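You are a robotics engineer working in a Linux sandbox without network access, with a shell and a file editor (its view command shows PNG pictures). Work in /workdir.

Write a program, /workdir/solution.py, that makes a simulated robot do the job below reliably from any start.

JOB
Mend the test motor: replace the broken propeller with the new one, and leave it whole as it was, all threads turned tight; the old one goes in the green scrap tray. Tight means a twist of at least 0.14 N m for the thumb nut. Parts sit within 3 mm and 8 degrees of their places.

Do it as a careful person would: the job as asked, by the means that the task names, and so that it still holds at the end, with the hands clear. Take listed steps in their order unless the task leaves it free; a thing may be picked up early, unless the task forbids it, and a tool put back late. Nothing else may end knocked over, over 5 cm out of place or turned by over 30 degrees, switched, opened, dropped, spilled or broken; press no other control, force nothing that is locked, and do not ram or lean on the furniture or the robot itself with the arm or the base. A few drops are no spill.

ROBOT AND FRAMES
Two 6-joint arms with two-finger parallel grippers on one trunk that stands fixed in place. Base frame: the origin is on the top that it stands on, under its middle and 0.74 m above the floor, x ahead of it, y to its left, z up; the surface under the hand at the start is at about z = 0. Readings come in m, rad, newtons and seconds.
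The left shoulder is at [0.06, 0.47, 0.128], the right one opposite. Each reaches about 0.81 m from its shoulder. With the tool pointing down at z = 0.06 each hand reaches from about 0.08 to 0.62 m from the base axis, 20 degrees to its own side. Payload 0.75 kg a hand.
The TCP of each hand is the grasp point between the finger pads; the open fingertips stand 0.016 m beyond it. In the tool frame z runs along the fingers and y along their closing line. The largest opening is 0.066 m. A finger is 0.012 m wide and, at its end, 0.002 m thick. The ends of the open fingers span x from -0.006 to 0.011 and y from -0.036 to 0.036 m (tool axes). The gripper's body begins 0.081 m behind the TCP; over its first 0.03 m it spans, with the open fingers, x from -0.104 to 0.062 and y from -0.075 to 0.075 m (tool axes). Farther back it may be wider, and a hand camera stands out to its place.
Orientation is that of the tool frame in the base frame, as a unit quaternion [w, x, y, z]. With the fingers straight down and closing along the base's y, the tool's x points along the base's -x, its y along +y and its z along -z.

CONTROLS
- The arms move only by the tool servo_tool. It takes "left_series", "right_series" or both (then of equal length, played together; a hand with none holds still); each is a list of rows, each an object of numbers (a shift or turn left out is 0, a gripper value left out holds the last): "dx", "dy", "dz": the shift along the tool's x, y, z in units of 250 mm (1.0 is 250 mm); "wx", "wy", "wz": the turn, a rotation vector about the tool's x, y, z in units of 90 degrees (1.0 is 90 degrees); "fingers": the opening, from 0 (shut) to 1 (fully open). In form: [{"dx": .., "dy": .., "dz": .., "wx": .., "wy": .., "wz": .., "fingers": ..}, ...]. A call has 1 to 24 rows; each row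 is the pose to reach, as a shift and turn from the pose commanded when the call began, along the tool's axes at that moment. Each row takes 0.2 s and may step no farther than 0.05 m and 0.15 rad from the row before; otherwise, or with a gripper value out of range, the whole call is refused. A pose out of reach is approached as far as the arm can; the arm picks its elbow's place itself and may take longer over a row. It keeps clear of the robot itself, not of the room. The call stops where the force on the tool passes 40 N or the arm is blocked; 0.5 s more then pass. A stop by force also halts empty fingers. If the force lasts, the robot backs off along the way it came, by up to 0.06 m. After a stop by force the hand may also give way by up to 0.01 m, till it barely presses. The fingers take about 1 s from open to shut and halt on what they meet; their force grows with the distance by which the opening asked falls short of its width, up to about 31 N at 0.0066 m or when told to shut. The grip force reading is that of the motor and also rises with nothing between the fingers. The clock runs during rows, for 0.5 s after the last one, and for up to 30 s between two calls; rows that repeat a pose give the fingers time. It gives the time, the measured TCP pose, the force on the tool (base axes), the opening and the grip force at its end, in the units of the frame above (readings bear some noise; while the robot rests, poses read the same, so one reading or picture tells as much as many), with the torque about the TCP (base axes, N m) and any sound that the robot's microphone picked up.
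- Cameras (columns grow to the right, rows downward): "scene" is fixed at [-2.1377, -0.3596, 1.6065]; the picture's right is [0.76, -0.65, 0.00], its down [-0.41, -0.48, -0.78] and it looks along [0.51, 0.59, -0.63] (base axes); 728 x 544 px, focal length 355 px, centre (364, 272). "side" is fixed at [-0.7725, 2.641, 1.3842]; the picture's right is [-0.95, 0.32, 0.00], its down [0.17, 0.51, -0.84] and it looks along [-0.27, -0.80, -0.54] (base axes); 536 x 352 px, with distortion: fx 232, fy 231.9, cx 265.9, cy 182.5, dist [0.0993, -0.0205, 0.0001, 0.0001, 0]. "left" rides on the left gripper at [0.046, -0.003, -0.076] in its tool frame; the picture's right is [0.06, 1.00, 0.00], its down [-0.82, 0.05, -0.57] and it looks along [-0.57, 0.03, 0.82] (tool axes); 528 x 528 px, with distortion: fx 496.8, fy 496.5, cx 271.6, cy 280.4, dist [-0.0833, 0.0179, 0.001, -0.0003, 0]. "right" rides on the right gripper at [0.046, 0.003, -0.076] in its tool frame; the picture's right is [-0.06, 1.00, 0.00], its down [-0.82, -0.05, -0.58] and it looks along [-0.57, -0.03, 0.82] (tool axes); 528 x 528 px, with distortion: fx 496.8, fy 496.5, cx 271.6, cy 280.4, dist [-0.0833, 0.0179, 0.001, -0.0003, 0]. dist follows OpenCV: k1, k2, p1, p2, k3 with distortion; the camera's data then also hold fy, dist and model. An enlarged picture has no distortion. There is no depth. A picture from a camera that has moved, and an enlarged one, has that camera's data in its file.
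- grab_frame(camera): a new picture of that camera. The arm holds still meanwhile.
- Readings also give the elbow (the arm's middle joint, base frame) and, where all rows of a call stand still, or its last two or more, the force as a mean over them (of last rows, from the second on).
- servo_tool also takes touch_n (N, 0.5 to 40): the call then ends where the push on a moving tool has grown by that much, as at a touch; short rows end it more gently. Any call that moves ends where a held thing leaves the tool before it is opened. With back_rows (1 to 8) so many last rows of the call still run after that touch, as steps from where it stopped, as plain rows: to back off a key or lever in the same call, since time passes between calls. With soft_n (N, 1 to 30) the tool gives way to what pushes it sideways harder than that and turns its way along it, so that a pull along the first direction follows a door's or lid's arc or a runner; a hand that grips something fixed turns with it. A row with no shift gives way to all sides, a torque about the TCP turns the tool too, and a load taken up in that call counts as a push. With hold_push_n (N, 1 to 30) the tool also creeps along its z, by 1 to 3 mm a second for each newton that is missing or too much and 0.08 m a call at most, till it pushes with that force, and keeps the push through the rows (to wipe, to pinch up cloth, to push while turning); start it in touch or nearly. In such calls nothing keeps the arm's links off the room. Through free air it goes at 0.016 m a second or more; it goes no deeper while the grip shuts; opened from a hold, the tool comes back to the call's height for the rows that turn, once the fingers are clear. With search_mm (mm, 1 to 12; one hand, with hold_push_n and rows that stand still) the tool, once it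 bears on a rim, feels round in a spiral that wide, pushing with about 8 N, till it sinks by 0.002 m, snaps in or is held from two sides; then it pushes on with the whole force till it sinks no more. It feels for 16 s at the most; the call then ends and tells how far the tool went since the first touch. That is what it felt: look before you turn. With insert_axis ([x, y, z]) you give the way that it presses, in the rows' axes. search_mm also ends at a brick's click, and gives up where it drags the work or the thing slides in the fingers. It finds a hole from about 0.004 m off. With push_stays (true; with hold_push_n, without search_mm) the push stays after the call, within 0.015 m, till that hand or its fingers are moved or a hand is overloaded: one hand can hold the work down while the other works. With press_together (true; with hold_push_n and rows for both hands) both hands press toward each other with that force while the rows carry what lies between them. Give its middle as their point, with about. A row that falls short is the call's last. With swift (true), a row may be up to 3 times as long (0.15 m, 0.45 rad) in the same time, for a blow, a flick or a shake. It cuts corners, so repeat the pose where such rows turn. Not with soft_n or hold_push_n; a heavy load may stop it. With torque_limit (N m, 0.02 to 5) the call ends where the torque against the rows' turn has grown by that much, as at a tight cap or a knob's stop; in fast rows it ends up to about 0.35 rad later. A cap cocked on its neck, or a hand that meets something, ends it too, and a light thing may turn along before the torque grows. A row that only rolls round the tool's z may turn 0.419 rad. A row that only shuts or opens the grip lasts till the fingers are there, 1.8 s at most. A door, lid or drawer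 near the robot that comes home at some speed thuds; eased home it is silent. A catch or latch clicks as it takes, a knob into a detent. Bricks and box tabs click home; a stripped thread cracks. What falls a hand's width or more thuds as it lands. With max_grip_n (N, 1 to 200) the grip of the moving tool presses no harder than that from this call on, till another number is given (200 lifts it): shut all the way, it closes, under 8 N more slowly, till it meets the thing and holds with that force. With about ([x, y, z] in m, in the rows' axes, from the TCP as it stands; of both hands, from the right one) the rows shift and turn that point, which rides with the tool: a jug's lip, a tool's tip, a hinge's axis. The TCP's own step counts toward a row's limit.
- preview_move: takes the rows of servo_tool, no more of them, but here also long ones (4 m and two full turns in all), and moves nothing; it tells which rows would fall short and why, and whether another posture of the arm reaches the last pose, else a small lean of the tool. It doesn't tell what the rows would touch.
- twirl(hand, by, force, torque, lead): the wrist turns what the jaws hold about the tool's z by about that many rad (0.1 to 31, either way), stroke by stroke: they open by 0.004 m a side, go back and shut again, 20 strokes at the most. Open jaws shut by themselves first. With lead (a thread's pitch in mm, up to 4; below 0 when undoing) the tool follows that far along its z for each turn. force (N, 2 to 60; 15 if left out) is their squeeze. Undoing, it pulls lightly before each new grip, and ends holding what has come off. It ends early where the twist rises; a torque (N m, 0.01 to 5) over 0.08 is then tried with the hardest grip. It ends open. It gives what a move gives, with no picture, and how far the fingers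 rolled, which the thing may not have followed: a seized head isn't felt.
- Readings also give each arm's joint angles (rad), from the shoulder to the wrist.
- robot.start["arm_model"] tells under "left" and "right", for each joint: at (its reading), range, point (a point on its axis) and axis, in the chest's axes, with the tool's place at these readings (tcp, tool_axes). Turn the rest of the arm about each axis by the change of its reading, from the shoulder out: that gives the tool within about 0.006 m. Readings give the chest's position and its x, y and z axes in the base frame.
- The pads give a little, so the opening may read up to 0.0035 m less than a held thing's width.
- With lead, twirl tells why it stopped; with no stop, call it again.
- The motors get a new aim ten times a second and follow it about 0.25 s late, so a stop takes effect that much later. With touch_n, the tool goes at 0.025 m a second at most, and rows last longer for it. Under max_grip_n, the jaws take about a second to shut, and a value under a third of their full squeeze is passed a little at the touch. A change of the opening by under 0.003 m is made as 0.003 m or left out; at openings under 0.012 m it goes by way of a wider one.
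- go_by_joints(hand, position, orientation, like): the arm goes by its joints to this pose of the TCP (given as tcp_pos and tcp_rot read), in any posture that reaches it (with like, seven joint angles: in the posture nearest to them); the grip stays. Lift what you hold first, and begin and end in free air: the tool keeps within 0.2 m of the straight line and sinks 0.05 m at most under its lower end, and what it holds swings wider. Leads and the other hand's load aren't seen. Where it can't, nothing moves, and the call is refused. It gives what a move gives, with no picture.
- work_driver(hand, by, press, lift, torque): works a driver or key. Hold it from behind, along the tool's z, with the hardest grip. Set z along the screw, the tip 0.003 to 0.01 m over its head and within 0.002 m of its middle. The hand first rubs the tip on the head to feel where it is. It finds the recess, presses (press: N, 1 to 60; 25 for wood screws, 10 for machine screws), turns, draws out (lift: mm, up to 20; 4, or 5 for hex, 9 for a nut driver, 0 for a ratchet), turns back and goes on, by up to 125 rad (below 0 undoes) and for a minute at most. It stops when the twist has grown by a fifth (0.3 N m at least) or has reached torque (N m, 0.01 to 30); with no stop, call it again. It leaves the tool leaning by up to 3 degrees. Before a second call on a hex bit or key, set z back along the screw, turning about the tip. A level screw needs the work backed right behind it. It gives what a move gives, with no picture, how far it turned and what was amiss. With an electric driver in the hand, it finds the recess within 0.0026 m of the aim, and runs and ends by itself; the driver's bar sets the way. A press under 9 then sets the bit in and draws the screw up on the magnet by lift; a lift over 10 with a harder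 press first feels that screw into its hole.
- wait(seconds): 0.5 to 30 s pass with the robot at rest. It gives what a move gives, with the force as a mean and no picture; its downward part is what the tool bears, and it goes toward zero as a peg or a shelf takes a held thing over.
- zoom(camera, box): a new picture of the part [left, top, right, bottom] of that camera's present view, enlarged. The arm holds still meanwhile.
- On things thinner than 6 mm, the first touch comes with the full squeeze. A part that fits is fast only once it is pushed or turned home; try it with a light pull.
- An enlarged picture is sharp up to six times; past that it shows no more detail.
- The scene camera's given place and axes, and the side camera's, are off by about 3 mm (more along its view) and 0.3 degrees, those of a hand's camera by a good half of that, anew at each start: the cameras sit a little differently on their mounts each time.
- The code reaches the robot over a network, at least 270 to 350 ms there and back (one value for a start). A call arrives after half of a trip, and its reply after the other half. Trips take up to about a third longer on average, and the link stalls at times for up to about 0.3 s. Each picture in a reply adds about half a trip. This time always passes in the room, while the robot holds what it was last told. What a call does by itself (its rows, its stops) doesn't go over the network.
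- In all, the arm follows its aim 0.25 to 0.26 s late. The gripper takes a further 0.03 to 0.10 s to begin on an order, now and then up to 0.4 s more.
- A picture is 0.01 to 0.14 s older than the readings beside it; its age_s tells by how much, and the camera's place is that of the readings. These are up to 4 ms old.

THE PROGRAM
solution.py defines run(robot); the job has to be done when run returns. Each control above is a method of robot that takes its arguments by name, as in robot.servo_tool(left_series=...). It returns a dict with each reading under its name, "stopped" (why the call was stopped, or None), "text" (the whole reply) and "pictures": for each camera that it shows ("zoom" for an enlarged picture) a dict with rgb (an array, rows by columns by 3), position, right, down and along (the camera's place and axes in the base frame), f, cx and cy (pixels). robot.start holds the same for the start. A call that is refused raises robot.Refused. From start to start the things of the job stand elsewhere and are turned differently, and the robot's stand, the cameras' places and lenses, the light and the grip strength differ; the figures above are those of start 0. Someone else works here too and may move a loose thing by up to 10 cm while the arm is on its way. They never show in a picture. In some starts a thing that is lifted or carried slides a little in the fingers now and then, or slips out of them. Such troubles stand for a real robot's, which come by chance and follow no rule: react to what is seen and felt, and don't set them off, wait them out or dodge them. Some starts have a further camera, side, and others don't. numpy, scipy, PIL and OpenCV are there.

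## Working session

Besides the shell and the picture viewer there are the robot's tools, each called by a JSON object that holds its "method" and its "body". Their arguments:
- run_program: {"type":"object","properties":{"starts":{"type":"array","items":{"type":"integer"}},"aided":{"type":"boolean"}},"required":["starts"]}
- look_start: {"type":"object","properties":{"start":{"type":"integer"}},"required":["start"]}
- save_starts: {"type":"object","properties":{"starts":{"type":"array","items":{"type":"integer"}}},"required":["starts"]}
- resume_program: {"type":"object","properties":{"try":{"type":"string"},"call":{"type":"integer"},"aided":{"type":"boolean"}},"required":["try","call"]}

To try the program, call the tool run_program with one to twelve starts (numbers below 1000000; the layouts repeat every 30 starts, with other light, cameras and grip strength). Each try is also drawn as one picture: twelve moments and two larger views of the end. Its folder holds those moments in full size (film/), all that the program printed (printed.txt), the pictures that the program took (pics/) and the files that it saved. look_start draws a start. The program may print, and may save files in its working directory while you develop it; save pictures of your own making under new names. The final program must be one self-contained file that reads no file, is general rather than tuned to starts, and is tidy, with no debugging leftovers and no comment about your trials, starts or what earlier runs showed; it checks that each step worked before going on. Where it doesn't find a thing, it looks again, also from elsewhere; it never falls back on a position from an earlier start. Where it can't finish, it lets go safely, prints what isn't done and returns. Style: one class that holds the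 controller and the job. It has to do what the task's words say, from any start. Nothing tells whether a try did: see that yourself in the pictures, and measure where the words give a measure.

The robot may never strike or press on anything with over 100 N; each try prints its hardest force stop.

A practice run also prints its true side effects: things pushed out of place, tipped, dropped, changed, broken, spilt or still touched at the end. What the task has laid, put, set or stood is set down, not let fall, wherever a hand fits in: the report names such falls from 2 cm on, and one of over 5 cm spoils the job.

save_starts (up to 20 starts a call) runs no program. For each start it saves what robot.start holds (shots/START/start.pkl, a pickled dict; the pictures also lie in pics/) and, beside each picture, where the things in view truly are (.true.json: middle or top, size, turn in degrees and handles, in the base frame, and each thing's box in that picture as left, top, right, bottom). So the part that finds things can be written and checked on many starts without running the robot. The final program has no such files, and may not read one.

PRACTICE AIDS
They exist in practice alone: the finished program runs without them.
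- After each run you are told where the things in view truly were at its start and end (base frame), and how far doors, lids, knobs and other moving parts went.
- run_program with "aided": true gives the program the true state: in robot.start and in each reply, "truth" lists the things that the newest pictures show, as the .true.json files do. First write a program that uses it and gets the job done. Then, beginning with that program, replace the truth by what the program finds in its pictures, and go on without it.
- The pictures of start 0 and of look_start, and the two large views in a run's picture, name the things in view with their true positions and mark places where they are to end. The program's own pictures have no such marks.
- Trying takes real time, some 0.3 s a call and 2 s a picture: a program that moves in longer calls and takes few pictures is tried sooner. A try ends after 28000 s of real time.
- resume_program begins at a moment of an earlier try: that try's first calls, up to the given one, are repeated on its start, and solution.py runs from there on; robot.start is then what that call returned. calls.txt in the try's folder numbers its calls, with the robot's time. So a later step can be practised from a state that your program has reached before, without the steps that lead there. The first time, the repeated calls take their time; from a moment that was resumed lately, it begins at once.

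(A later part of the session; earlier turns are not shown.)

```bash
cd /workdir; cat src/20_see.py src/30_parts.py
```

```text
    # --------------------------------------------------------------------- cameras

    @staticmethod
    def camera_pose(picture):
        axes = np.array([picture["right"], picture["down"], picture["along"]], float)
        return np.array(picture["position"], float), square_up(axes.T)

    def look(self, hand):
        """A new picture, with the camera's believed pose and the channels that edges are sought in."""
        view = dict(self.robot.grab_frame(camera=hand)["pictures"][hand])
        self.prepare(view, hand)
        if hand not in self.calibrated and self.gap(hand) > FULL_GAP - 0.0005:
            self.calibrate_mount(view)
        return view

    def prepare(self, view, hand):
        rgb = cv2.GaussianBlur(view["rgb"].astype(np.float32), (0, 0), 0.7)
        pale = rgb[::4, ::4].reshape(-1, 3) + 1
        pale = pale[pale.min(1) > 0.6 * pale.max(1)]
        rgb *= 160 / np.median(pale[pale.sum(1) >= np.percentile(pale.sum(1), 60)], 0)   # the bench becomes grey
        r, g, b = np.moveaxis(rgb, 2, 0)
        view["smooth"] = rgb
        grey = (r + g + b) / 3
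        view["channels"] = np.dstack([grey, cv2.morphologyEx(grey, cv2.MORPH_OPEN, DISC), r - b, r - g,
                                      60 * np.log((b + 6) / (r + 6)), 70 * np.log((g + 6) / (b + 6))])
        view["hand"], view["gap"] = hand, self.gap(hand)
        view["read"] = chain(self.camera_pose(view), invert(self.given_mount[hand]))
        view["pose"] = chain(self.corrected(hand, view["read"], self.read_joints(hand)), self.mount[hand])
        view["cover"] = self.hand_cover(view)
        return view

    @staticmethod
    def project(view, camera, points):
        """Pixels of points that are given in the same frame as the camera's pose."""
        p = (np.asarray(points) - camera[0]) @ camera[1]
        x, y = (p[..., i] / np.maximum(p[..., 2], 1e-3) for i in (0, 1))
        k1, k2, p1, p2, k3 = view.get("dist", np.zeros(5))
        r2 = np.minimum(x * x + y * y, 1.5)
        gain = 1 + r2 * (k1 + r2 * (k2 + r2 * k3))
        x, y = x * gain + 2 * p1 * x * y + p2 * (r2 + 2 * x * x), y * gain + p1 * (r2 + 2 * y * y) + 2 * p2 * x * y
        return np.stack([view["f"] * x + view["cx"], view.get("fy", view["f"]) * y + view["cy"]], -1) - 0.5

    @staticmethod
    def on_level(view, pixels, z):
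        """Where the sight lines through these pixels meet the level z."""
        lens = np.array([[view["f"], 0, view["cx"]], [0, view.get("fy", view["f"]), view["cy"]], [0, 0, 1]])
        flat = cv2.undistortPoints(np.reshape(pixels, (-1, 1, 2)) + 0.5, lens,
                                   np.array(view.get("dist", np.zeros(5)), float)).reshape(-1, 2)
        place, axes = view["pose"]
        rays = np.c_[flat, np.ones(len(flat))] @ axes.T
        return place + rays * ((z - place[2]) / np.minimum(rays[:, 2:], -0.05))

    def paint(self, mask, view, camera, points, value, grow):
        """Fill the outline of a convex body, widened by some pixels."""
        pixels = np.clip(self.project(view, camera, points), -3000, 3000)
        hull = cv2.convexHull(np.round(pixels).astype(np.int32))
        cv2.fillConvexPoly(mask, hull, value)
        cv2.polylines(mask, [hull], True, value, 2 * grow + 1)

    def hand_cover(self, view, grow=5):
        """A mask that is 9 where the fingers, and what they hold, are in the picture."""
        hand, mask = view["hand"], np.zeros(view["rgb"].shape[:2], np.uint8)
        outline = np.array([[9, 0, 16], [-2.2, 0, 16], [-13, 0, -55], [9, 2, 16], [14, 50, -38], [-5, 50, -60]]) * 1e-3
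        for side in (-1, 1):
            points = (outline + [0, view["gap"] / 2, 0]) * [1, side, 1]
            self.paint(mask, view, self.mount[hand], points, 9, grow)
        if self.held[hand]:
            for points in self.hulls(self.held[hand]):
                self.paint(mask, view, chain(invert(self.grip[hand]), self.mount[hand]), points, 9, grow + 3)
        return mask

    # ----------------------------------------------------------------- edge fitting

    @staticmethod
    def edge(points, along, rising, channel, layer):
        """Rows of an edge model: a point, the edge's way, the way in which the channel rises, and its layer."""
        n = len(points)
        return np.c_[points, np.broadcast_to(along, (n, 3)), np.broadcast_to(rising, (n, 3)),
                     np.full(n, channel), np.broadcast_to(layer, n)]

    def arc(self, eye, radius, z, rising, channel, layer, far=False, share=0.85, count=16):
        """The half of a level circle that faces the eye (or the far half); rising is (outward, upward)."""
        half = np.arccos(min(0.95, radius / np.hypot(*eye[:2])))
        middle, half = np.arctan2(eye[1], eye[0]) + far * np.pi, (np.pi - half if far else half)
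        a = middle + np.linspace(-half, half, count) * share
        out = np.c_[np.cos(a), np.sin(a), 0 * a]
        return self.edge(out * radius + UP * z, np.cross(UP, out), out * rising[0] + UP * rising[1], channel, layer)

    def flanks(self, eye, radii, heights, sign, channel, layer, count=20):
        """The outline of a turned body; with sign 1 the channel is higher on the body."""
        z = np.linspace(heights[0], heights[-1], count + 2)[1:-1]
        r, slope = np.interp(z, heights, radii), np.interp(z, heights, np.gradient(radii, heights))
        cosine = (r + slope * (eye[2] - z)) / np.hypot(*eye[:2])
        rows = []
        for side in (-1, 1):
            a = np.arctan2(eye[1], eye[0]) + side * np.arccos(np.clip(cosine, -1, 1))
            out = np.c_[np.cos(a), np.sin(a), 0 * a]
            points, normal = out * r[:, None] + z[:, None] * UP, out - slope[:, None] * UP
            rows.append(self.edge(points, unit(np.cross(normal, points - eye)), -sign * normal, channel,
                                  np.where(np.abs(cosine) < 0.98, layer, -1)))
        return np.vstack(rows)

    def find_edges(self, view, camera, edges, cover, reach):
        """For each model point: is it in sight, the edge found across it, the way across, and its weight."""
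        pixels = self.project(view, camera, edges[:, :3])
        along = unit(self.project(view, camera, edges[:, :3] + 1e-4 * edges[:, 3:6]) - pixels)
        rising = self.project(view, camera, edges[:, :3] + 1e-4 * edges[:, 6:9]) - pixels
        across = along[:, ::-1] * [-1, 1]
        across *= np.where((across * rising).sum(1) < 0, -1, 1)[:, None]
        size = np.array(cover.shape[::-1])
        u, v = np.clip(np.round(pixels).astype(int), 0, size - 1).T
        seen = ((pixels > 4) & (pixels < size - 4)).all(1) & (cover[v, u] <= edges[:, 10])
        steps, index = np.arange(-reach - 1.5, reach + 1.6, 0.5), np.arange(len(edges))
        profile = np.zeros((len(edges), len(steps)), np.float32)
        for channel in np.unique(edges[:, 9]).astype(int):
            own, image = edges[:, 9] == channel, np.ascontiguousarray(view["channels"][..., channel])
            for aside in (-2, -1, 0, 1, 2):
                at = ((pixels + aside * along)[own, None] + steps[:, None] * across[own, None]).astype(np.float32)
                profile[own] += cv2.remap(image, at[..., 0], at[..., 1], cv2.INTER_LINEAR,
                                          borderMode=cv2.BORDER_REPLICATE) / 5
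        slope, steps = profile[:, 2:] - profile[:, :-2], steps[1:-1]
        peak = (slope[:, 1:-1] >= slope[:, :-2]) & (slope[:, 1:-1] > slope[:, 2:])
        best = np.argmax(np.where(peak, slope[:, 1:-1] * np.exp(-0.5 * (steps[1:-1] / reach) ** 2), -1), 1)
        a, b, c = (slope[index, best + i] for i in range(3))
        offset = steps[best + 1] + 0.25 * np.clip((a - c) / np.minimum(a - 2 * b + c, -1e-6), -2, 2)
        weight = np.where(seen & peak[index, best] & (b > 2), np.minimum(b / 10, 1), 0)
        return seen, pixels + offset[:, None] * across, across, weight

    def fit(self, view, camera, model, pivot, spread, reaches, slack=0.4):
        """Fit the camera's pose in a body's frame to the picture.

        model(camera) gives the body's edges and the mask of what covers them; spread is the
        doubt of the first guess, as shifts and turns about the pivot, and slack that of the model,
        in pixels. Returns the pose, the number of edge points that agree with it, and the number in sight.
        """
        step, prior = np.zeros(6), np.diag((0.4 / np.asarray(spread)) ** 2)
        for reach in reaches:
            here = nudge(camera, step, pivot)
            edges, cover = model(here)
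            seen, found, across, weight = self.find_edges(view, here, edges, cover, reach)

            def misses(trial):
                return ((self.project(view, nudge(camera, trial, pivot), edges[:, :3]) - found) * across).sum(1)

            miss = misses(step)
            jacobian = np.array([(misses(step + d) - miss) / 1e-5 for d in np.eye(6) * 1e-5]).T
            for _ in range(5):
                w = weight / (1 + (miss / max(slack, reach / 5)) ** 2)
                step = step - np.linalg.solve(jacobian.T @ (w[:, None] * jacobian) + prior,
                                              jacobian.T @ (w * miss) + prior @ step)
                miss = misses(step)
        view["fit"] = (found - 0 * across, seen, weight, miss, cover, self.project(view, nudge(camera, step, pivot), edges[:, :3]))  # DEV
        return nudge(camera, step, pivot), int(((weight > 0) & (np.abs(miss) < 3 * slack)).sum()), int(seen.sum())

    def calibrate_mount(self, view):
        """Find how the camera sits on its hand, from the open fingers in its picture."""
        rows = []
        for k, (a, b) in enumerate(FINGER_LINES):
            share = np.linspace(*[(0.15, 0.85, 8), (0.08, 0.8, 14), (0.08, 0.6, 14)][k % 3])[:, None]
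            rising = [1, 0, 1] if k % 3 == 2 else [0, -np.sign(a[1]), 0]
            rows.append(self.edge(a + share * (b - a), unit(b - a), rising, GREY, 0))
        hand, model = view["hand"], (np.vstack(rows), np.zeros(view["rgb"].shape[:2], np.uint8))
        mount, good, _ = self.fit(view, self.mount[hand], lambda _: model, self.mount[hand][0],
                                  [0.002, 0.002, 0.003] + [0.003] * 3, (18, 12, 8, 4, 2.5))
        if good >= 58:
            self.mount[hand] = mount
            self.calibrated.add(hand)
            self.prepare(view, hand)
        print('   mount', hand, good, np.round(mount[0] * 1000, 2))  # DEV

    # ------------------------------------------------------------------- the stand

    def slab_edges(self, eye, slab, sign, layer, count):
        """The outline of a bevelled slab; a side that is seen at a grazing angle gives no clean edge."""
        rows = []
        for k in range(4):
            out = turn(UP * k * np.pi / 2)[:, 0]
            depth, width, (low, high, bevel) = slab[k % 2], slab[1 - k % 2], slab[2:]
            slant = (eye @ out - depth) / (eye[2] - high)
            centre = np.array([depth - bevel, low + bevel if slant > 0 else high - bevel])
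            normal = unit(centre - [eye @ out, eye[2]])[::-1] * [-1, 1]
            rim = centre + bevel * normal
            along = np.cross(UP, out)
            points = rim[0] * out + rim[1] * UP + np.linspace(-1, 1, count)[:, None] * (width - 0.004) * along
            rows.append(self.edge(points, along, sign * (normal[0] * out + normal[1] * UP), PLAIN if slab is BASE else GREY,
                                  -1 if slab is BASE and -0.02 < slant < 0.45 else layer))
        return np.vstack(rows)

    def stand_model(self, view, camera):
        eye, cover = camera[0], np.zeros(view["rgb"].shape[:2], np.uint8)
        edges = [self.slab_edges(eye, BASE, 1, 0, 28), self.slab_edges(eye, FLANGE, -1, 1, 14),
                 self.arc(eye, BELL_R, BELL_LOW, (0, -1), ORANGE, 2),
                 self.arc(eye, BELL_R, BELL_HIGH, (0, 1), ORANGE, 2),
                 self.arc(eye, PLATE_R, PLATE_LOW, (0, -1), ORANGE, 3)]
        bodies = [(corners(0.028, 0.028, 0.06, 0.064), 1), (corners(0.016, 0.016, 0.018, 0.06), 1),
                  (np.vstack([ring(BELL_R, 0.064), ring(BELL_R, BELL_HIGH)]), 2),
                  (corners(0.008, 0.005, 0.06, 0.09) + [0.034, 0, 0], 2),
                  (np.vstack([ring(PLATE_R, PLATE_LOW), ring(PLATE_R, PLATE_HIGH)]), 3),
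                  (corners(0.008, 0.008, 0.05, 0.072) - [0.026, 0, 0], 4)]
        if self.on_shaft:
            bodies.append((corners(0.012, 0.115, 0.114, 0.124), 4))
        if "cone" in self.on_shaft:
            edges += [self.arc(eye, CONE_R[0], CONE_SEAT, (0, 1), RED, 5),
                      self.flanks(eye, CONE_R, CONE_Z + CONE_SEAT, 1, RED, 5)]
            bodies.append((np.vstack([ring(r, z + CONE_SEAT) for r, z in zip(CONE_R, CONE_Z)]), 5))
        for points, layer in bodies:
            self.paint(cover, view, camera, points, layer, 3)
        return np.vstack(edges), np.maximum(cover, view["cover"])

    def stand_hulls(self):
        """Convex bodies that together enclose the stand and what is on its shaft."""
        bodies = [corners(*BASE[:4]), corners(0.036, 0.03, 0.018, 0.075), corners(0.014, 0.008, 0.06, 0.09) + [0.036, 0, 0],
                  np.vstack([ring(0.022, 0.06), ring(0.022, 0.115), ring(0.014, 0.145), ring(SHAFT_R, SHAFT_TOP)])]
        if self.on_shaft:
            bodies.append(corners(0.014, BLADE, 0.113, 0.125))
        if "cone" in self.on_shaft:
            bodies.append(self.hulls("cone")[0] + UP * CONE_SEAT)
        return bodies

    def fit_stand(self, view, camera, spread, reaches):
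        return self.fit(view, camera, lambda here: self.stand_model(view, here), UP * 0.12,
                        [spread[0]] * 3 + [spread[1]] * 3, reaches)

    def search_stand(self, view, camera):
        """Fit the stand from a rough guess, by trying several leans about its base."""
        best = (None, 0, 1)
        for lean in [(0, 0)] + [(a, b) for a in (-0.07, 0, 0.07) for b in (-0.07, 0, 0.07) if a or b]:
            guess = nudge(camera, np.r_[0, 0, 0, lean, 0], UP * 0.02)
            fitted = self.fit_stand(view, guess, (0.02, 0.1), (24, 16, 10, 6, 4, 2.5))
            best = max(best, fitted, key=lambda f: f[1])
            if best[1] > 0.85 * best[2] and best[1] > 100:
                break
        return best

    def seen_from_stand(self, view):
        """The camera's believed pose in the stand's frame."""
        return chain(invert((self.stand, self.heading)), view["pose"])

    def accept(self, view, camera):
        """Take in the camera's pose as fitted in the stand's frame.

        It corrects the hand's pose; a miss that is too large for the hand is the stand's.
        """
        hand = view["hand"]
        back, bound = invert(self.mount[hand]), 3.5 * np.sqrt(np.diag(self.pose_doubt(hand)))
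        believed, (place, axes) = chain(view["pose"], back), chain(camera, back)
        spin = turn_of(believed[1] @ axes.T @ self.heading.T)[2]
        if abs(spin) > bound[5]:
            self.heading = turn(UP * spin) @ self.heading
            print('   STAND TURNED', np.degrees(spin), np.degrees(bound[5]))  # DEV
        foot = (believed[0] - self.heading @ place) * [1, 1, 0]
        if self.stand is None or (np.abs(foot - self.stand) > bound[:3]).any():
            print('   STAND AT', foot * 1000, bound[:2] * 1000)  # DEV
            self.stand = foot
        view["pose"] = chain((self.stand, self.heading), camera)
        self.learn_error(hand, view["read"], chain(view["pose"], back))

    def track(self, view):
        """Correct the hand's pose by the stand in this picture; False if it is not clearly seen."""
        guess = self.seen_from_stand(view)
        camera, good, seen = self.fit_stand(view, guess, (0.003, 0.01), (12, 7, 4, 2.5))
        print('   track', good, seen, np.round(gap_between(guess, camera) * [1e3, 1e3, 1e3, 57.3, 57.3, 57.3], 2))  # DEV
        if good < 25 or good < 0.6 * seen:
            return False
        self.accept(view, camera)
        return True

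    def find_stand(self, view):
        """Find the stand anywhere in the picture, by its dark base."""
        rgb, seen = self.plan(view, BASE[3], view["cover"])
        pose, score = self.find_box((rgb.max(2) < 95) & seen, seen, 2 * np.array(BASE[:2]))
        if score < 500:
            return False
        camera, good, seen = self.search_stand(view, chain(invert(pose), view["pose"]))
        print('   find_stand', pose[0], np.degrees(turn_of(pose[1])[2]), score, good, seen)  # DEV
        if good < 70 or good < 0.65 * seen:
            return False
        self.accept(view, camera)
        return True

    # ------------------------------------------------------------------- the parts

    @staticmethod
    def colour(rgb, name):
        """Which pixels have the colour of that thing."""
        r, g, b = np.moveaxis(rgb + 2, -1, 0)
        if name == "cone":
            return (g < 0.52 * r) & (b < 0.55 * r) & (r > 30)
        if name == "nut":
            return (b < 0.52 * g) & (g > 0.66 * r) & (g < 0.95 * r) & (r > 30)
        if name == "washer":
            return (b > 1.6 * r) & (b > 1.3 * g) & (b > 25)
        if name == "tray":
            return (g > 1.3 * r) & (g > 1.2 * b) & (g > 25)
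        return (b < 0.74 * r) & (g > 0.6 * r) & (g < 0.92 * r) & (b > 0.5 * g) & (r > 35)

    @staticmethod
    def blobs(mask, least):
        """The pixels (column, row) of each connected patch of at least that size, the largest first."""
        count, labels, stats, _ = cv2.connectedComponentsWithStats(mask.astype(np.uint8))
        order = [k for k in 1 + np.argsort(-stats[1:, 4]) if stats[k, 4] >= least]
        return [np.argwhere(labels == k)[:, ::-1].astype(float) for k in order]

    @staticmethod
    def hulls(name):
        """Convex bodies that together enclose a part."""
        if name == "cone":
            return [np.vstack([ring(r, z) for r, z in zip(CONE_R, CONE_Z)])]
        bodies = [np.vstack([ring(RADIUS[name], 0), ring(RADIUS[name], HEIGHT[name])])]
        if name in PROPELLERS:
            bodies += [corners(0.015, 0.011, 0.002, 0.01) + [x, 0, 0] for x in np.linspace(-0.1, 0.1, 9)]
        return bodies

    def part_edges(self, name, eye):
        channel, radius, top = CHANNEL[name], RADIUS[name], HEIGHT[name]
        out, below = ring(1, 0, 48), eye[2] < 0
        if name == "cone":
            mouth = self.edge(out[::2] * CONE_MOUTH, np.cross(UP, out[::2]), out[::2], RED, 0)
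            return np.vstack([self.arc(eye, radius, 0, (-0.5, 1), RED, 0, far=below, count=24),
                              self.flanks(eye, CONE_R, CONE_Z, 1, RED, 0)] + [mouth] * int(unit(eye)[2] < -0.3))
        if name not in PROPELLERS:              # in a ratio of colours, blur draws the outline in a little
            radius -= 0.001 * np.linalg.norm(eye)
        rim, wall = out[out @ eye < 2 * radius], out[out @ eye > 2 * radius]
        if name in PROPELLERS:                  # a hub shows only between its blades
            rim, wall = (a[np.abs(a[:, 0]) < 0.62] for a in (rim, wall))
        neck, (near, far) = NECK * (name == "nut"), (0, top) if below else (top, 0)
        circles = ((rim, radius, max(near, neck), -1), (wall, radius, max(far, neck), -1), (out[::2], BORE_R, near, 1))
        rows = [self.edge(a * r + UP * z, np.cross(UP, a), sign * a, channel, 0) for a, r, z, sign in circles]
        for end, side in ((1, 1), (1, -1), (-1, 1), (-1, -1)) * (name in PROPELLERS):
            x, y, upper = BLADE_ROOT
            points = np.c_[end * x, end * side * y, np.where(side > 0, upper, 0.0012)]
            rows.append(self.edge(points, unit(np.gradient(points, axis=0)), [0, -end * side, 0], channel, 0))
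        return np.vstack(rows)

    def rate_part(self, view, name, pose, doubt, cover=None):
        """A part's pose as fitted to the picture, with the numbers of edge points that agree and that are in sight.

        doubt is that of the guessed pose: sideways, in height and in its lean.
        """
        spread = np.r_[np.array(doubt)[[0, 0, 1, 2, 2]], 0.06 if name in PROPELLERS else 1e-4]
        cover = view["cover"] if cover is None else cover
        camera, pivot = chain(invert(pose), view["pose"]), UP * min(HEIGHT[name], 0.012)
        scale = 0.001 * view["f"] / np.linalg.norm(camera[0] - pivot)       # pixels to a millimetre
        reaches = np.maximum(np.array([6, 4] * (doubt[0] > 0.006) + [2.5, 1.8, 1.2, 0.8, 0.5]) * scale, 2.5)
        camera, good, seen = self.fit(view, camera, lambda here: (self.part_edges(name, here[0]), cover),
                                      pivot, spread, reaches, slack=0.35 + 0.07 * scale)
        return chain(view["pose"], invert(camera)), good, seen

    def fit_part(self, view, name, pose, doubt, cover=None, share=0.6):
        """A part's pose as fitted to the picture, or None if it is not there."""
        pose, good, seen = self.rate_part(view, name, pose, doubt, cover)
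        print('   fit_part', name, good, seen)  # DEV
        return pose if good >= 26 and good > share * seen else None

    def fit_grip(self, view):
        """Measure how the held part sits in the fingers; False if it is not clearly seen."""
        hand = view["hand"]
        name, tool = self.held[hand], chain(view["pose"], invert(self.mount[hand]))
        guess, none = chain(tool, self.grip[hand]), np.zeros_like(view["cover"])
        guesses = [guess]
        if name in ("nut", "washer"):
            for blob in self.blobs(self.colour(view["smooth"], name), 5000)[:1]:
                middle = self.on_level(view, blob.mean(0), guess[0][2] + 0.7 * HEIGHT[name])[0]
                guesses.insert(0, (np.r_[middle[:2], guess[0][2]], guess[1]))
        guesses += [(guess[0] + tool[1][:, 0] * x, guess[1]) for x in (-0.003, 0.003, -0.006, 0.006)]
        for guess in guesses:
            pose = self.fit_part(view, name, guess, (0.002, 0.002, 0.05), none, 0.75)
            if pose:
                self.grip[hand] = chain(invert(tool), pose)
                view["cover"] = self.hand_cover(view)
                return True
        return False

    def plan(self, view, z, cover=None):
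        """The picture laid on the level z, cell by cell of the bench's map, and which cells are in sight."""
        place = view["pose"][0]
        if cover is None:
            cover = view["cover"].copy()
            for points in self.stand_hulls():
                self.paint(cover, view, self.seen_from_stand(view), points, 9, 6)
        u, v = np.moveaxis(self.project(view, view["pose"], np.dstack([BENCH, np.full(BENCH.shape[:2], z)])), 2, 0)
        u, v = u.astype(np.float32), v.astype(np.float32)
        seen = cv2.remap(cover, u, v, cv2.INTER_NEAREST, borderValue=9) == 0
        seen &= np.linalg.norm(BENCH - place[:2], axis=2) < 1.4 * (place[2] - z)
        return cv2.remap(view["smooth"], u, v, cv2.INTER_LINEAR) * seen[..., None], seen

    def map_bench(self, view):
        """Note which cells in sight are not bare bench."""
        if self.stand is None:
            return
        bare, sight = True, True
        for z in (0.0, 0.02):
            rgb, seen = self.plan(view, z)
            bare, sight = bare & (rgb.min(2) > 0.78 * rgb.max(2)) & (rgb.max(2) > 58), sight & seen
        taken = cv2.morphologyEx((~bare & sight).astype(np.uint8), cv2.MORPH_OPEN, np.ones((4, 4))) > 0
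        self.taken[sight] = taken[sight]

    def guesses(self, view, name, level):
        """Rough poses of what looks like that part, standing at that level."""
        if name not in PROPELLERS:
            rgb, _ = self.plan(view, level + min(0.8 * HEIGHT[name], 0.02), view["cover"])
            least = 0.45 * np.pi * (RADIUS[name] / CELL) ** 2
            patches = [BENCH[tuple(blob[:, ::-1].astype(int).T)] for blob in self.blobs(self.colour(rgb, name), least)]
            return [(np.r_[patch.mean(0), level], np.eye(3)) for patch in patches if len(patch) < 9 * least]
        rgb, _ = self.plan(view, level + HEIGHT[name], view["cover"])
        wood, orange = self.colour(rgb, name), rgb[..., 0] - rgb[..., 2]
        radius = np.hypot(*np.mgrid[-7:8, -7:8]) * CELL
        around = cv2.erode(orange * wood, ((radius > 0.0058) & (radius < 0.0095)).astype(np.uint8))
        score, found = np.where(around > 15, around - cv2.blur(orange, (3, 3)), 0), []
        while score.max() > 5 and len(found) < 4:
            hub = BENCH[np.unravel_index(score.argmax(), score.shape)]
            away = (BENCH - hub) @ [1, 1j]
            near = wood & (np.abs(away) > 0.02) & (np.abs(away) < 0.09)
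            across = np.abs((away[near] * np.exp(-1j * np.radians(np.arange(0, 180, 2)))[:, None]).imag)
            blades = away[near][across[((across < 0.009) @ orange[near]).argmax()] < 0.014]
            if len(blades) > 150:
                found.append((np.r_[hub, level], turn(UP * np.angle((blades ** 2).sum()) / 2)))
            score[np.abs(away) < 0.012] = 0
        return found

    @staticmethod
    def ways_to_lie(name, seat):
        """The poses in which a part may rest at a seat, each with its doubt; the first one is upright."""
        ways = [(seat, (0.005, 0.002, 0.002))]
        for heading in np.radians(np.arange(0, 360, 24)) if name == "cone" else ():
            axes = turn(UP * heading) @ turn([0, CONE_SLANT, 0])
            ways.append(((seat[0] + UP * 0.021 - 0.021 * axes[:, 2], axes), (0.008, 0.008, 0.1)))
        for tilt in (-0.18, 0.18) if name in PROPELLERS else ():
            ways.append((chain(seat, (UP * 0.005, turn([0, tilt, 0]))), (0.005, 0.005, 0.05)))
        return ways

    def sample(self, view, points):
        """The picture's colours at a grid of points; black beyond its border."""
        u, v = np.moveaxis(self.project(view, view["pose"], points).astype(np.float32), 2, 0)
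        return cv2.remap(view["smooth"], u, v, cv2.INTER_LINEAR)

    def shows_its_back(self, view, name, pose):
        """Whether a part lies upside down: the nut then shows the step of its neck, the propeller no red tips."""
        if name == "nut":
            eye = view["pose"][0] - pose[0]
            a, r = np.arctan2(eye[1], eye[0]) + np.linspace(-0.9, 0.9, 45), np.linspace(0.0062, 0.0112, 16)
            rays = pose[0] + UP * HEIGHT[name] + r[:, None, None] * np.c_[np.cos(a), np.sin(a), 0 * a]
            shade = np.log(self.sample(view, rays).mean(2) + 5).reshape(len(r), 5, -1).mean(2)
            steps = shade - np.vander(r, 3) @ np.polyfit(r, shade, 2)
            print('   step', np.median(np.ptp(steps, axis=0)).round(3))  # DEV
            return np.median(np.ptp(steps, axis=0)) > 0.075
        tips = np.array([[[x, y, 0.006] for x in (-0.107, -0.103, 0.103, 0.107)] for y in (-0.002, 0, 0.002)])
        rgb = self.sample(view, tips @ pose[1].T + pose[0])
        if name == "new": print('   tips', self.colour(rgb, "new").sum(), self.colour(rgb, "cone").sum())  # DEV
        return name == "new" and self.colour(rgb, "new").sum() >= 4 and self.colour(rgb, "cone").sum() < 2

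    def find_part(self, view, name, near):
        """The part that is nearest to a place on the bench, as fitted to the picture; None if it is not seen."""
        twin = self.place.get({"old": "new", "new": "old"}.get(name))
        for seat in sorted(self.guesses(view, name, near[2]), key=lambda g: np.linalg.norm(g[0] - near)):
            if twin is not None and np.hypot(*(seat[0] - twin)[:2]) < 0.025:
                continue
            ways = self.ways_to_lie(name, seat)
            fits = [self.rate_part(view, name, *way) for way in ways]
            scores = [2 * good - seen - 10 * (k > 0) for k, (_, good, seen) in enumerate(fits)]
            best = np.argmax(scores)
            pose, good, seen = fits[best]
            if self.shows_its_back(view, name, pose):
                pose, good, seen = self.rate_part(view, name, turned_over(name, ways[best][0]), ways[best][1])
            print('   find_part', name, good, seen, 'way', best, scores[0], max(scores[1:] + [-99]))  # DEV
            if good >= 26 and good > (0.7 if best else 0.55) * seen:
                return pose
        return None

    @staticmethod
    def find_box(cells, seen, size):
        """The pose of the rectangle of that size which best matches these cells of the map, and its score."""
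        votes, best = (2.0 * cells - seen).astype(np.float32), (None, -np.inf)
        box = tuple(int(n) for n in size[::-1] / CELL)
        for angle in np.arange(-45, 46) if cells.sum() > 600 else ():
            spin = cv2.getRotationMatrix2D(tuple(np.argwhere(cells).mean(0)[::-1]), -float(angle), 1)
            sums = cv2.boxFilter(cv2.warpAffine(votes, spin, votes.shape[::-1]), -1, box, normalize=False,
                                 borderType=cv2.BORDER_CONSTANT)
            cell = cv2.invertAffineTransform(spin) @ np.r_[np.argwhere(sums > sums.max() - 10).mean(0)[::-1], 1]
            pose = np.r_[BENCH[0, 0] + cell[::-1] * CELL, 0], turn(UP * np.radians(angle))
            best = max(best, (pose, sums.max()), key=lambda b: b[1])
        return best

    def find_tray(self, view):
        """The tray's pose as the green in sight gives it, and whether the picture pins it down."""
        rgb, seen = self.plan(view, TRAY[2])
        green = self.colour(rgb, "tray")
        pose, score = self.find_box(green, seen, TRAY[:2])
        if not pose:
            return None, False
        x, y = np.moveaxis(np.abs((BENCH - pose[0][:2]) @ pose[1][:2, :2]) - TRAY[:2] / 2, 2, 0)
        end = seen & ~green & (x > 0) & (x < 0.015) & (y < 0)
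        print('   tray', np.round(pose[0], 4), np.degrees(turn_of(pose[1]))[2], score, green.sum(), end.sum())  # DEV
        return pose, score > max(2000, 0.8 * green.sum()) and end.sum() > 250
```

```bash
cd /workdir; cat src/40_bench.py
```

```text
    # ----------------------------------------------------------- work on the bench

    def obstacles(self):
        """Points of the tall things (the motor, and the leaflet that leans behind it) and of what lies low."""
        cells = BENCH[::3, ::3][self.taken[::3, ::3]]
        base = np.mgrid[-1:1:16j, -1:1:16j].reshape(2, -1).T * BASE[:2]
        base = np.c_[base, np.full(len(base), BASE[3])] @ self.heading.T + self.stand
        tall = [ring(0.036, 0.07), ring(0.022, PLATE_HIGH), ring(0.016, SHAFT_TOP), LEAFLET @ self.heading]
        if self.on_shaft:
            tall += [np.linspace([x, -BLADE, 0.125], [x, BLADE, 0.125], 30) for x in (-0.012, 0.012)]
        return np.vstack(tall) @ self.heading.T + self.stand, np.vstack([base, np.c_[cells, np.full(len(cells), UNKNOWN)]])

    @staticmethod
    def opening(name):
        return min(2 * RADIUS[name] + 0.021, FULL_GAP)

    def room(self, points, pose, name):
        """By how much the hand at this pose, open for that part, clears these points."""
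        x, y, z = ((points - pose[0]) @ pose[1]).T
        reach = self.opening(name) / 2 + 0.002 + np.clip(0.92 * (TIP + 0.002 - z), 0, 0.05)
        fingers = np.max([np.abs(x - 0.0025) - 0.016, np.abs(y) - reach, z - TIP], 0)
        body = np.max([x - 0.067, -0.107 - x, np.abs(y) - 0.08, z + 0.07], 0)
        return np.minimum(fingers, body).min(initial=1)

    def room_at(self, points, hand, spot):
        """How much room there is for setting the held part down at a spot, and for taking it up again."""
        name = self.held[hand]
        size = [BLADE if name in PROPELLERS else RADIUS[name], RADIUS[name]]
        rooms = [self.room(points, chain((spot, np.eye(3)), invert(grip)), name) for grip in (self.grip[hand], GRIP)]
        return min(*rooms, (np.abs(points - spot)[:, :2] - size).max(1).min())

    def free_place(self, hand):
        """A free place for the held part before the stand, within reach of each hand that has to get there."""
        name = self.held[hand]
        hands = {hand, "left" if name == "old" else "right"}
        wish = self.stand + ([-0.17, 0.105, 0] if "left" in hands else [-0.145, -0.02, 0])
        spots = np.mgrid[0.12:0.45:0.008, -0.52:0.4 if hand == "left" else wish[1] + 0.06:0.008, 0:1].reshape(3, -1).T
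        spots, points = spots[np.argsort(np.linalg.norm(spots - wish, axis=1))], np.vstack(self.obstacles())
        for margin in (0.014, 0.008, 0.003):
            for spot in spots:
                if self.room_at(points, hand, spot) > margin and all(
                        self.reaches(each, (spot + [-0.008, 0, 0.02], DOWN))
                        and self.highest(each, spot + [0.008, 0, CARRY], DOWN) for each in hands
                ) and self.reaches(hand, chain((spot, np.eye(3)), invert(self.grip[hand]))):
                    return spot
        raise RuntimeError(f"there is no room for the {TITLE[name]}")

    def view_of(self, hand, place, height=0.2):
        """Go to where the hand's camera looks down on a place and take a picture; None if it is out of reach."""
        if hand == "left":
            self.anchor_left()
        poses = [self.highest(hand, np.r_[place[0] - back, place[1], height], turn([0, lean, 0]) @ DOWN)
                 for back, lean in ((0.07, 0), (0.03, 0.2), (-0.01, 0.4), (-0.04, 0.55), (0.11, 0), (0.15, 0))]
        if not any(poses):
            return None
        self.travel(hand, max(filter(None, poses), key=lambda pose: min(pose[0][2], height - 0.03)))
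        view = self.look(hand)
        self.map_bench(view)
        return view

    def seek(self, first, name):
        """Look for a loose part where it was last, then farther and farther off, with one hand and the other."""
        last, farthest = self.place[name], self.stand[0] + 0.07
        offsets = sorted(np.mgrid[-0.33:0.12:0.11, -0.28:0.3:0.14, 0:1].reshape(3, -1).T, key=np.linalg.norm)
        for some in (offsets[:9], offsets[9:]):
            for hand in (first, OTHER[first]):
                for place in np.minimum(last, [farthest, 1, 1]) + some:
                    view = 0.04 < place[0] <= farthest and place[1] > self.wall + 0.1 and self.view_of(hand, place)
                    pose = view and self.find_part(view, name, last)
                    if pose:
                        self.place[name] = self.seat_of(name, pose)[0]
                        return pose
        raise RuntimeError(f"the {TITLE[name]} is nowhere to be seen")

    @staticmethod
    def seat_of(name, pose):
        """The upright frame on what bears a part, at the place where it is gripped, whichever way it lies."""
        axis = pose[1][:, 2]
        if abs(axis[2]) > 0.8:
            return pose if axis[2] > 0 else turned_over(name, pose)
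        return pose[0] + 0.01 * axis - 0.026 * UP, turn(UP * np.arctan2(axis[1], axis[0]))

    def grasps(self, name, pose, lean):
        """The hand's poses round a part, leaning so far about the closing line."""
        lying = abs(pose[1][2, 2]) < 0.8
        place, axes = raised(self.seat_of(name, pose), LYING_GRIP * lying)
        any_way = name not in PROPELLERS and not lying
        tools = [axes @ turn(UP * yaw) @ turn([0, lean, 0]) @ DOWN
                 for yaw in np.radians([0, 30, -30, 60, -60, 90, -90, 135, 180, 225] if any_way else [0, 180])]
        return [(place - tool @ (GRIP[0] - [0.01 * lean, 0, 0]), tool) for tool in tools]

    def grasp_for(self, hand, name, pose):
        """The hand's pose for taking a part, and its lean: as upright as the tall things allow, with the most room."""
        (tall, low), seat = self.obstacles(), self.seat_of(name, pose)[0]
        own = (low[:, 2] == UNKNOWN) & (np.hypot(*(low - seat)[:, :2].T) < 2.4 * RADIUS[name])
        things = np.vstack([tall, low[~own]])
        for lean in (0, -0.3, 0.3, -0.6, 0.6):
            grasps = self.grasps(name, pose, lean)
            if name not in PROPELLERS:
                grasps.sort(key=lambda grasp: -min(self.room(things, grasp, name), 0.004))
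            for grasp in grasps:
                if (self.room(tall, grasp, name) > 0 and self.reaches(hand, grasp)
                        and (not lean or self.reaches(hand, drawn_back(grasp, 0.15)))):
                    return grasp, lean
        return None

    def holds(self, hand, name):
        return abs(self.gap(hand) - 2 * RADIUS[name] + 0.001) < 0.004

    def take(self, hand, name, grip=GRIP):
        """Shut the fingers on a part."""
        self.set_gap(hand, 0, max_grip_n=200)
        if not self.holds(hand, name):
            raise RuntimeError(f"the fingers missed the {TITLE[name]}")
        self.held[hand], self.grip[hand] = name, grip

    def let_go(self, hand, gap):
        self.set_gap(hand, gap)
        self.held[hand] = None

    def pick(self, hand, name):
        """Find a loose part and take it up, with the other hand where this one cannot get at it."""
        pose = self.seek(hand, name)
        if not self.grasp_for(hand, name, pose):
            hand = OTHER[hand]
            pose = self.seek(hand, name)
        grasp, lean = self.grasp_for(hand, name, pose) or (None, 0)
        if not grasp:
            raise RuntimeError(f"no hand can get at the {TITLE[name]}")

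        def aim_at(seen):
            if not seen:
                raise RuntimeError(f"the {TITLE[name]} is not where it was")
            self.place[name] = self.seat_of(name, seen)[0]
            aim = min(self.grasps(name, seen, lean), key=lambda other: np.abs(other[1] - grasp[1]).sum())
            if np.hypot(*(aim[0] - grasp[0])[:2]) > 0.02 or np.abs(aim[1] - grasp[1]).max() > 0.35:
                raise RuntimeError(f"the {TITLE[name]} has been moved")
            return aim

        hover = max(HEIGHT[name] + 0.008, 0.036)
        self.travel(hand, drawn_back(grasp, 0.15 if lean else hover), gap=self.opening(name))
        try:
            if lean:
                self.move(hand, drawn_back(grasp, hover), speed=0.06)
            pose = self.find_part(self.look(hand), name, self.place[name])
            grasp = aim_at(pose)
            self.follow(hand, self.line(hand, [drawn_back(grasp, by) for by in (hover - 0.01, 0.004)], 0.04), touch_n=12)
            pose = self.fit_part(self.look(hand), name, pose, (0.003, 0.002, 0.02))
            grasp = aim_at(pose)
            self.settle(hand, grasp, sideways=0.002, lean=0.022, tries=3)
            place, axes = chain(invert(grasp), pose)
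            self.take(hand, name, (place, turn([0, np.arctan2(axes[0, 2], axes[2, 2]), 0])))
            self.move(hand, drawn_back(self.pose(hand), 0.03), speed=0.04)
        finally:
            if lean:
                self.move(hand, drawn_back(grasp, 0.15), speed=0.06)

    def hand_over(self, giver):
        """Pass a part that lay the wrong way up to the other hand, which takes it from its top."""
        taker, name = OTHER[giver], self.held[giver]
        way = np.array([0, 1.0 if giver == "left" else -1.0, 0])
        meet = MEET, np.array([[-1, 0, 0], np.cross(way, [-1, 0, 0]), way]).T
        grip, spins = (BLADE_GRIP, (0, np.pi)) if name in PROPELLERS else (GRIP, (np.pi / 2, -np.pi / 2))
        part = chain(meet, grip)
        offer = max((chain((part[0], part[1] @ turn(UP * spin)), invert(self.grip[giver])) for spin in spins),
                    key=lambda pose: chain(pose, self.mount[giver])[0] @ [-0.1, 0, 1])
        self.anchor_left()
        waiting = {giver: (MEET + 0.17 * way, DOWN), taker: (MEET - 0.2 * way, DOWN)}
        self.travel(giver, waiting[giver])
        self.fly(taker, waiting[taker], FULL_GAP)
        self.move(giver, offer)
        try:
            self.move(taker, drawn_back(meet, 0.1))
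            for by in (0.045, 0.02, 0):
                part = self.find_offered(taker, name, part)
                aim = chain(part, invert(grip))
                self.move(taker, drawn_back(aim, by), speed=0.05)
            self.take(taker, name, grip)
            self.let_go(giver, FULL_GAP)
        finally:
            if not self.held[taker]:
                self.set_gap(taker, FULL_GAP)
            for hand in sorted(waiting, key=lambda each: bool(self.held[each])):
                self.move(hand, drawn_back(self.pose(hand), 0.06), speed=0.08)
            for hand in waiting:
                self.move(hand, waiting[hand])

    def find_offered(self, hand, name, guess):
        """The pose of a part in the other hand. The picture is read as if the part stood on the bench."""
        view, spot = self.look(hand), np.array([0.3, 0, 0])
        shift = chain((spot, np.eye(3)), invert(guess))
        view["pose"] = chain(shift, view["pose"])
        for seat in sorted(self.guesses(view, name, 0), key=lambda g: np.linalg.norm(g[0] - spot))[:2]:
            pose = self.fit_part(view, name, seat, (0.01, 0.015, 0.05), share=0.55)
            if pose and np.linalg.norm(pose[0] - spot) < 0.05:
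                print('   offered', (pose[0] - spot) * 1000, np.degrees(turn_of(pose[1])))  # DEV
                return chain(invert(shift), pose)
        raise RuntimeError(f"the {hand} hand does not see the {TITLE[name]} in the other one")

    def fetch(self, wanted, name):
        """Get a loose part into that hand, the right way up and squarely gripped."""
        for _ in range(8):
            hand = next((hand for hand, held in self.held.items() if held == name), None)
            if not hand:
                self.pick(wanted, name)
                continue
            place, axes = self.grip[hand]
            if axes[2, 2] > -0.5:
                self.hand_over(hand)
            elif hand != wanted or axes[2, 2] > -0.985 or np.linalg.norm(place - GRIP[0]) > 0.008:
                self.park(hand)
            else:
                return
        raise RuntimeError(f"the {hand} hand gets no good grip on the {TITLE[name]}")

    def set_down(self, hand, pose, gap):
        """Lower the held part to this pose till it touches, let go and rise."""
        goal = chain(pose, invert(self.grip[hand]))
        self.move(hand, raised(goal, 0.06))
        self.move(hand, raised(goal, 0.014), speed=0.08)
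        self.shift(hand, np.arange(1, 9)[:, None] * -0.0035 * UP, touch_n=6)
        foot = chain(self.pose(hand), self.grip[hand])[0]
        if foot[2] > pose[0][2] + 0.007:
            self.shift(hand, np.arange(1, 7)[:, None] * -0.0035 * UP, touch_n=8)
            foot = chain(self.pose(hand), self.grip[hand])[0]
        if foot[2] > pose[0][2] + 0.016:
            raise RuntimeError(f"something is under the {TITLE[self.held[hand]]}")
        self.place[self.held[hand]] = np.r_[foot[:2], pose[0][2]]
        self.let_go(hand, gap)
        self.move(hand, raised(self.pose(hand), 0.06), speed=0.08)

    def park(self, hand):
        """Stand the held part on a free place, which is looked at first."""
        name, axes = self.held[hand], self.grip[hand][1]
        if axes[2, 2] > -0.5:                   # it is the wrong way up, and is laid down as it lay
            self.grip[hand] = _, axes = raised(GRIP, LYING_GRIP * (name == "cone"))
        for _ in range(4):
            spot = self.free_place(hand)
            self.travel(hand, self.highest(hand, spot + [0.008, 0, CARRY], DOWN))
            view = self.look(hand)
            self.fit_grip(view)
            self.map_bench(view)
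            self.grip[hand] = self.grip[hand][0], axes
            if self.room_at(np.vstack(self.obstacles()), hand, spot) > 0.002:
                break
        else:
            raise RuntimeError(f"there is no room for the {TITLE[name]}")
        self.taken |= np.linalg.norm(BENCH - spot[:2], axis=2) < RADIUS[name]
        self.set_down(hand, (spot, np.eye(3)), self.opening(name))

    def locate_tray(self):
        """Look at the tray with the left hand, from where it is thought to be."""
        for offset in ((0, 0.1), (0, 0.1), (-0.05, 0), (0, -0.1), (0.08, 0.1), (0, 0.2)):
            view = self.view_of("left", self.place["tray"] + np.r_[offset, 0] - [0.1, 0, 0], 0.26)
            pose, sure = self.find_tray(view) if view else (None, False)
            if pose:
                self.place["tray"] = pose[0]
            if sure:
                return pose, view
        raise RuntimeError("the scrap tray is nowhere to be seen")

    def lay_in_tray(self):
        pose, view = self.locate_tray()
        self.fit_grip(view)
        self.grip["left"] = self.grip["left"][0], DOWN
        self.travel("left", raised(chain(pose, invert(self.grip["left"])), 0.12))
        rgb, seen = self.plan(self.look("left"), TRAY[2] / 2)
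        inside = (np.abs((BENCH - pose[0][:2]) @ pose[1][:2, :2]) < TRAY[:2] / 2 - 0.012).all(2)
        print('   green', self.colour(rgb, "tray")[seen & inside].mean(), (seen & inside).sum())  # DEV
        if self.colour(rgb, "tray")[seen & inside].mean() < 0.75:
            raise RuntimeError("the scrap tray is not where it was")
        self.set_down("left", raised(pose, 0.004), 2 * RADIUS["old"] + 0.007)

    def is_in_tray(self):
        """Look whether the broken propeller lies in the tray."""
        (middle, axes), _ = self.locate_tray()
        hub, along = self.seek("left", "old")
        ends = (hub - middle + np.outer([-BLADE, BLADE], along[:, 0])) @ axes
        print('   in tray', ends * 1000)  # DEV
        return (np.abs(ends[:, :2]) < TRAY[:2] / 2 + 0.008).all()
```

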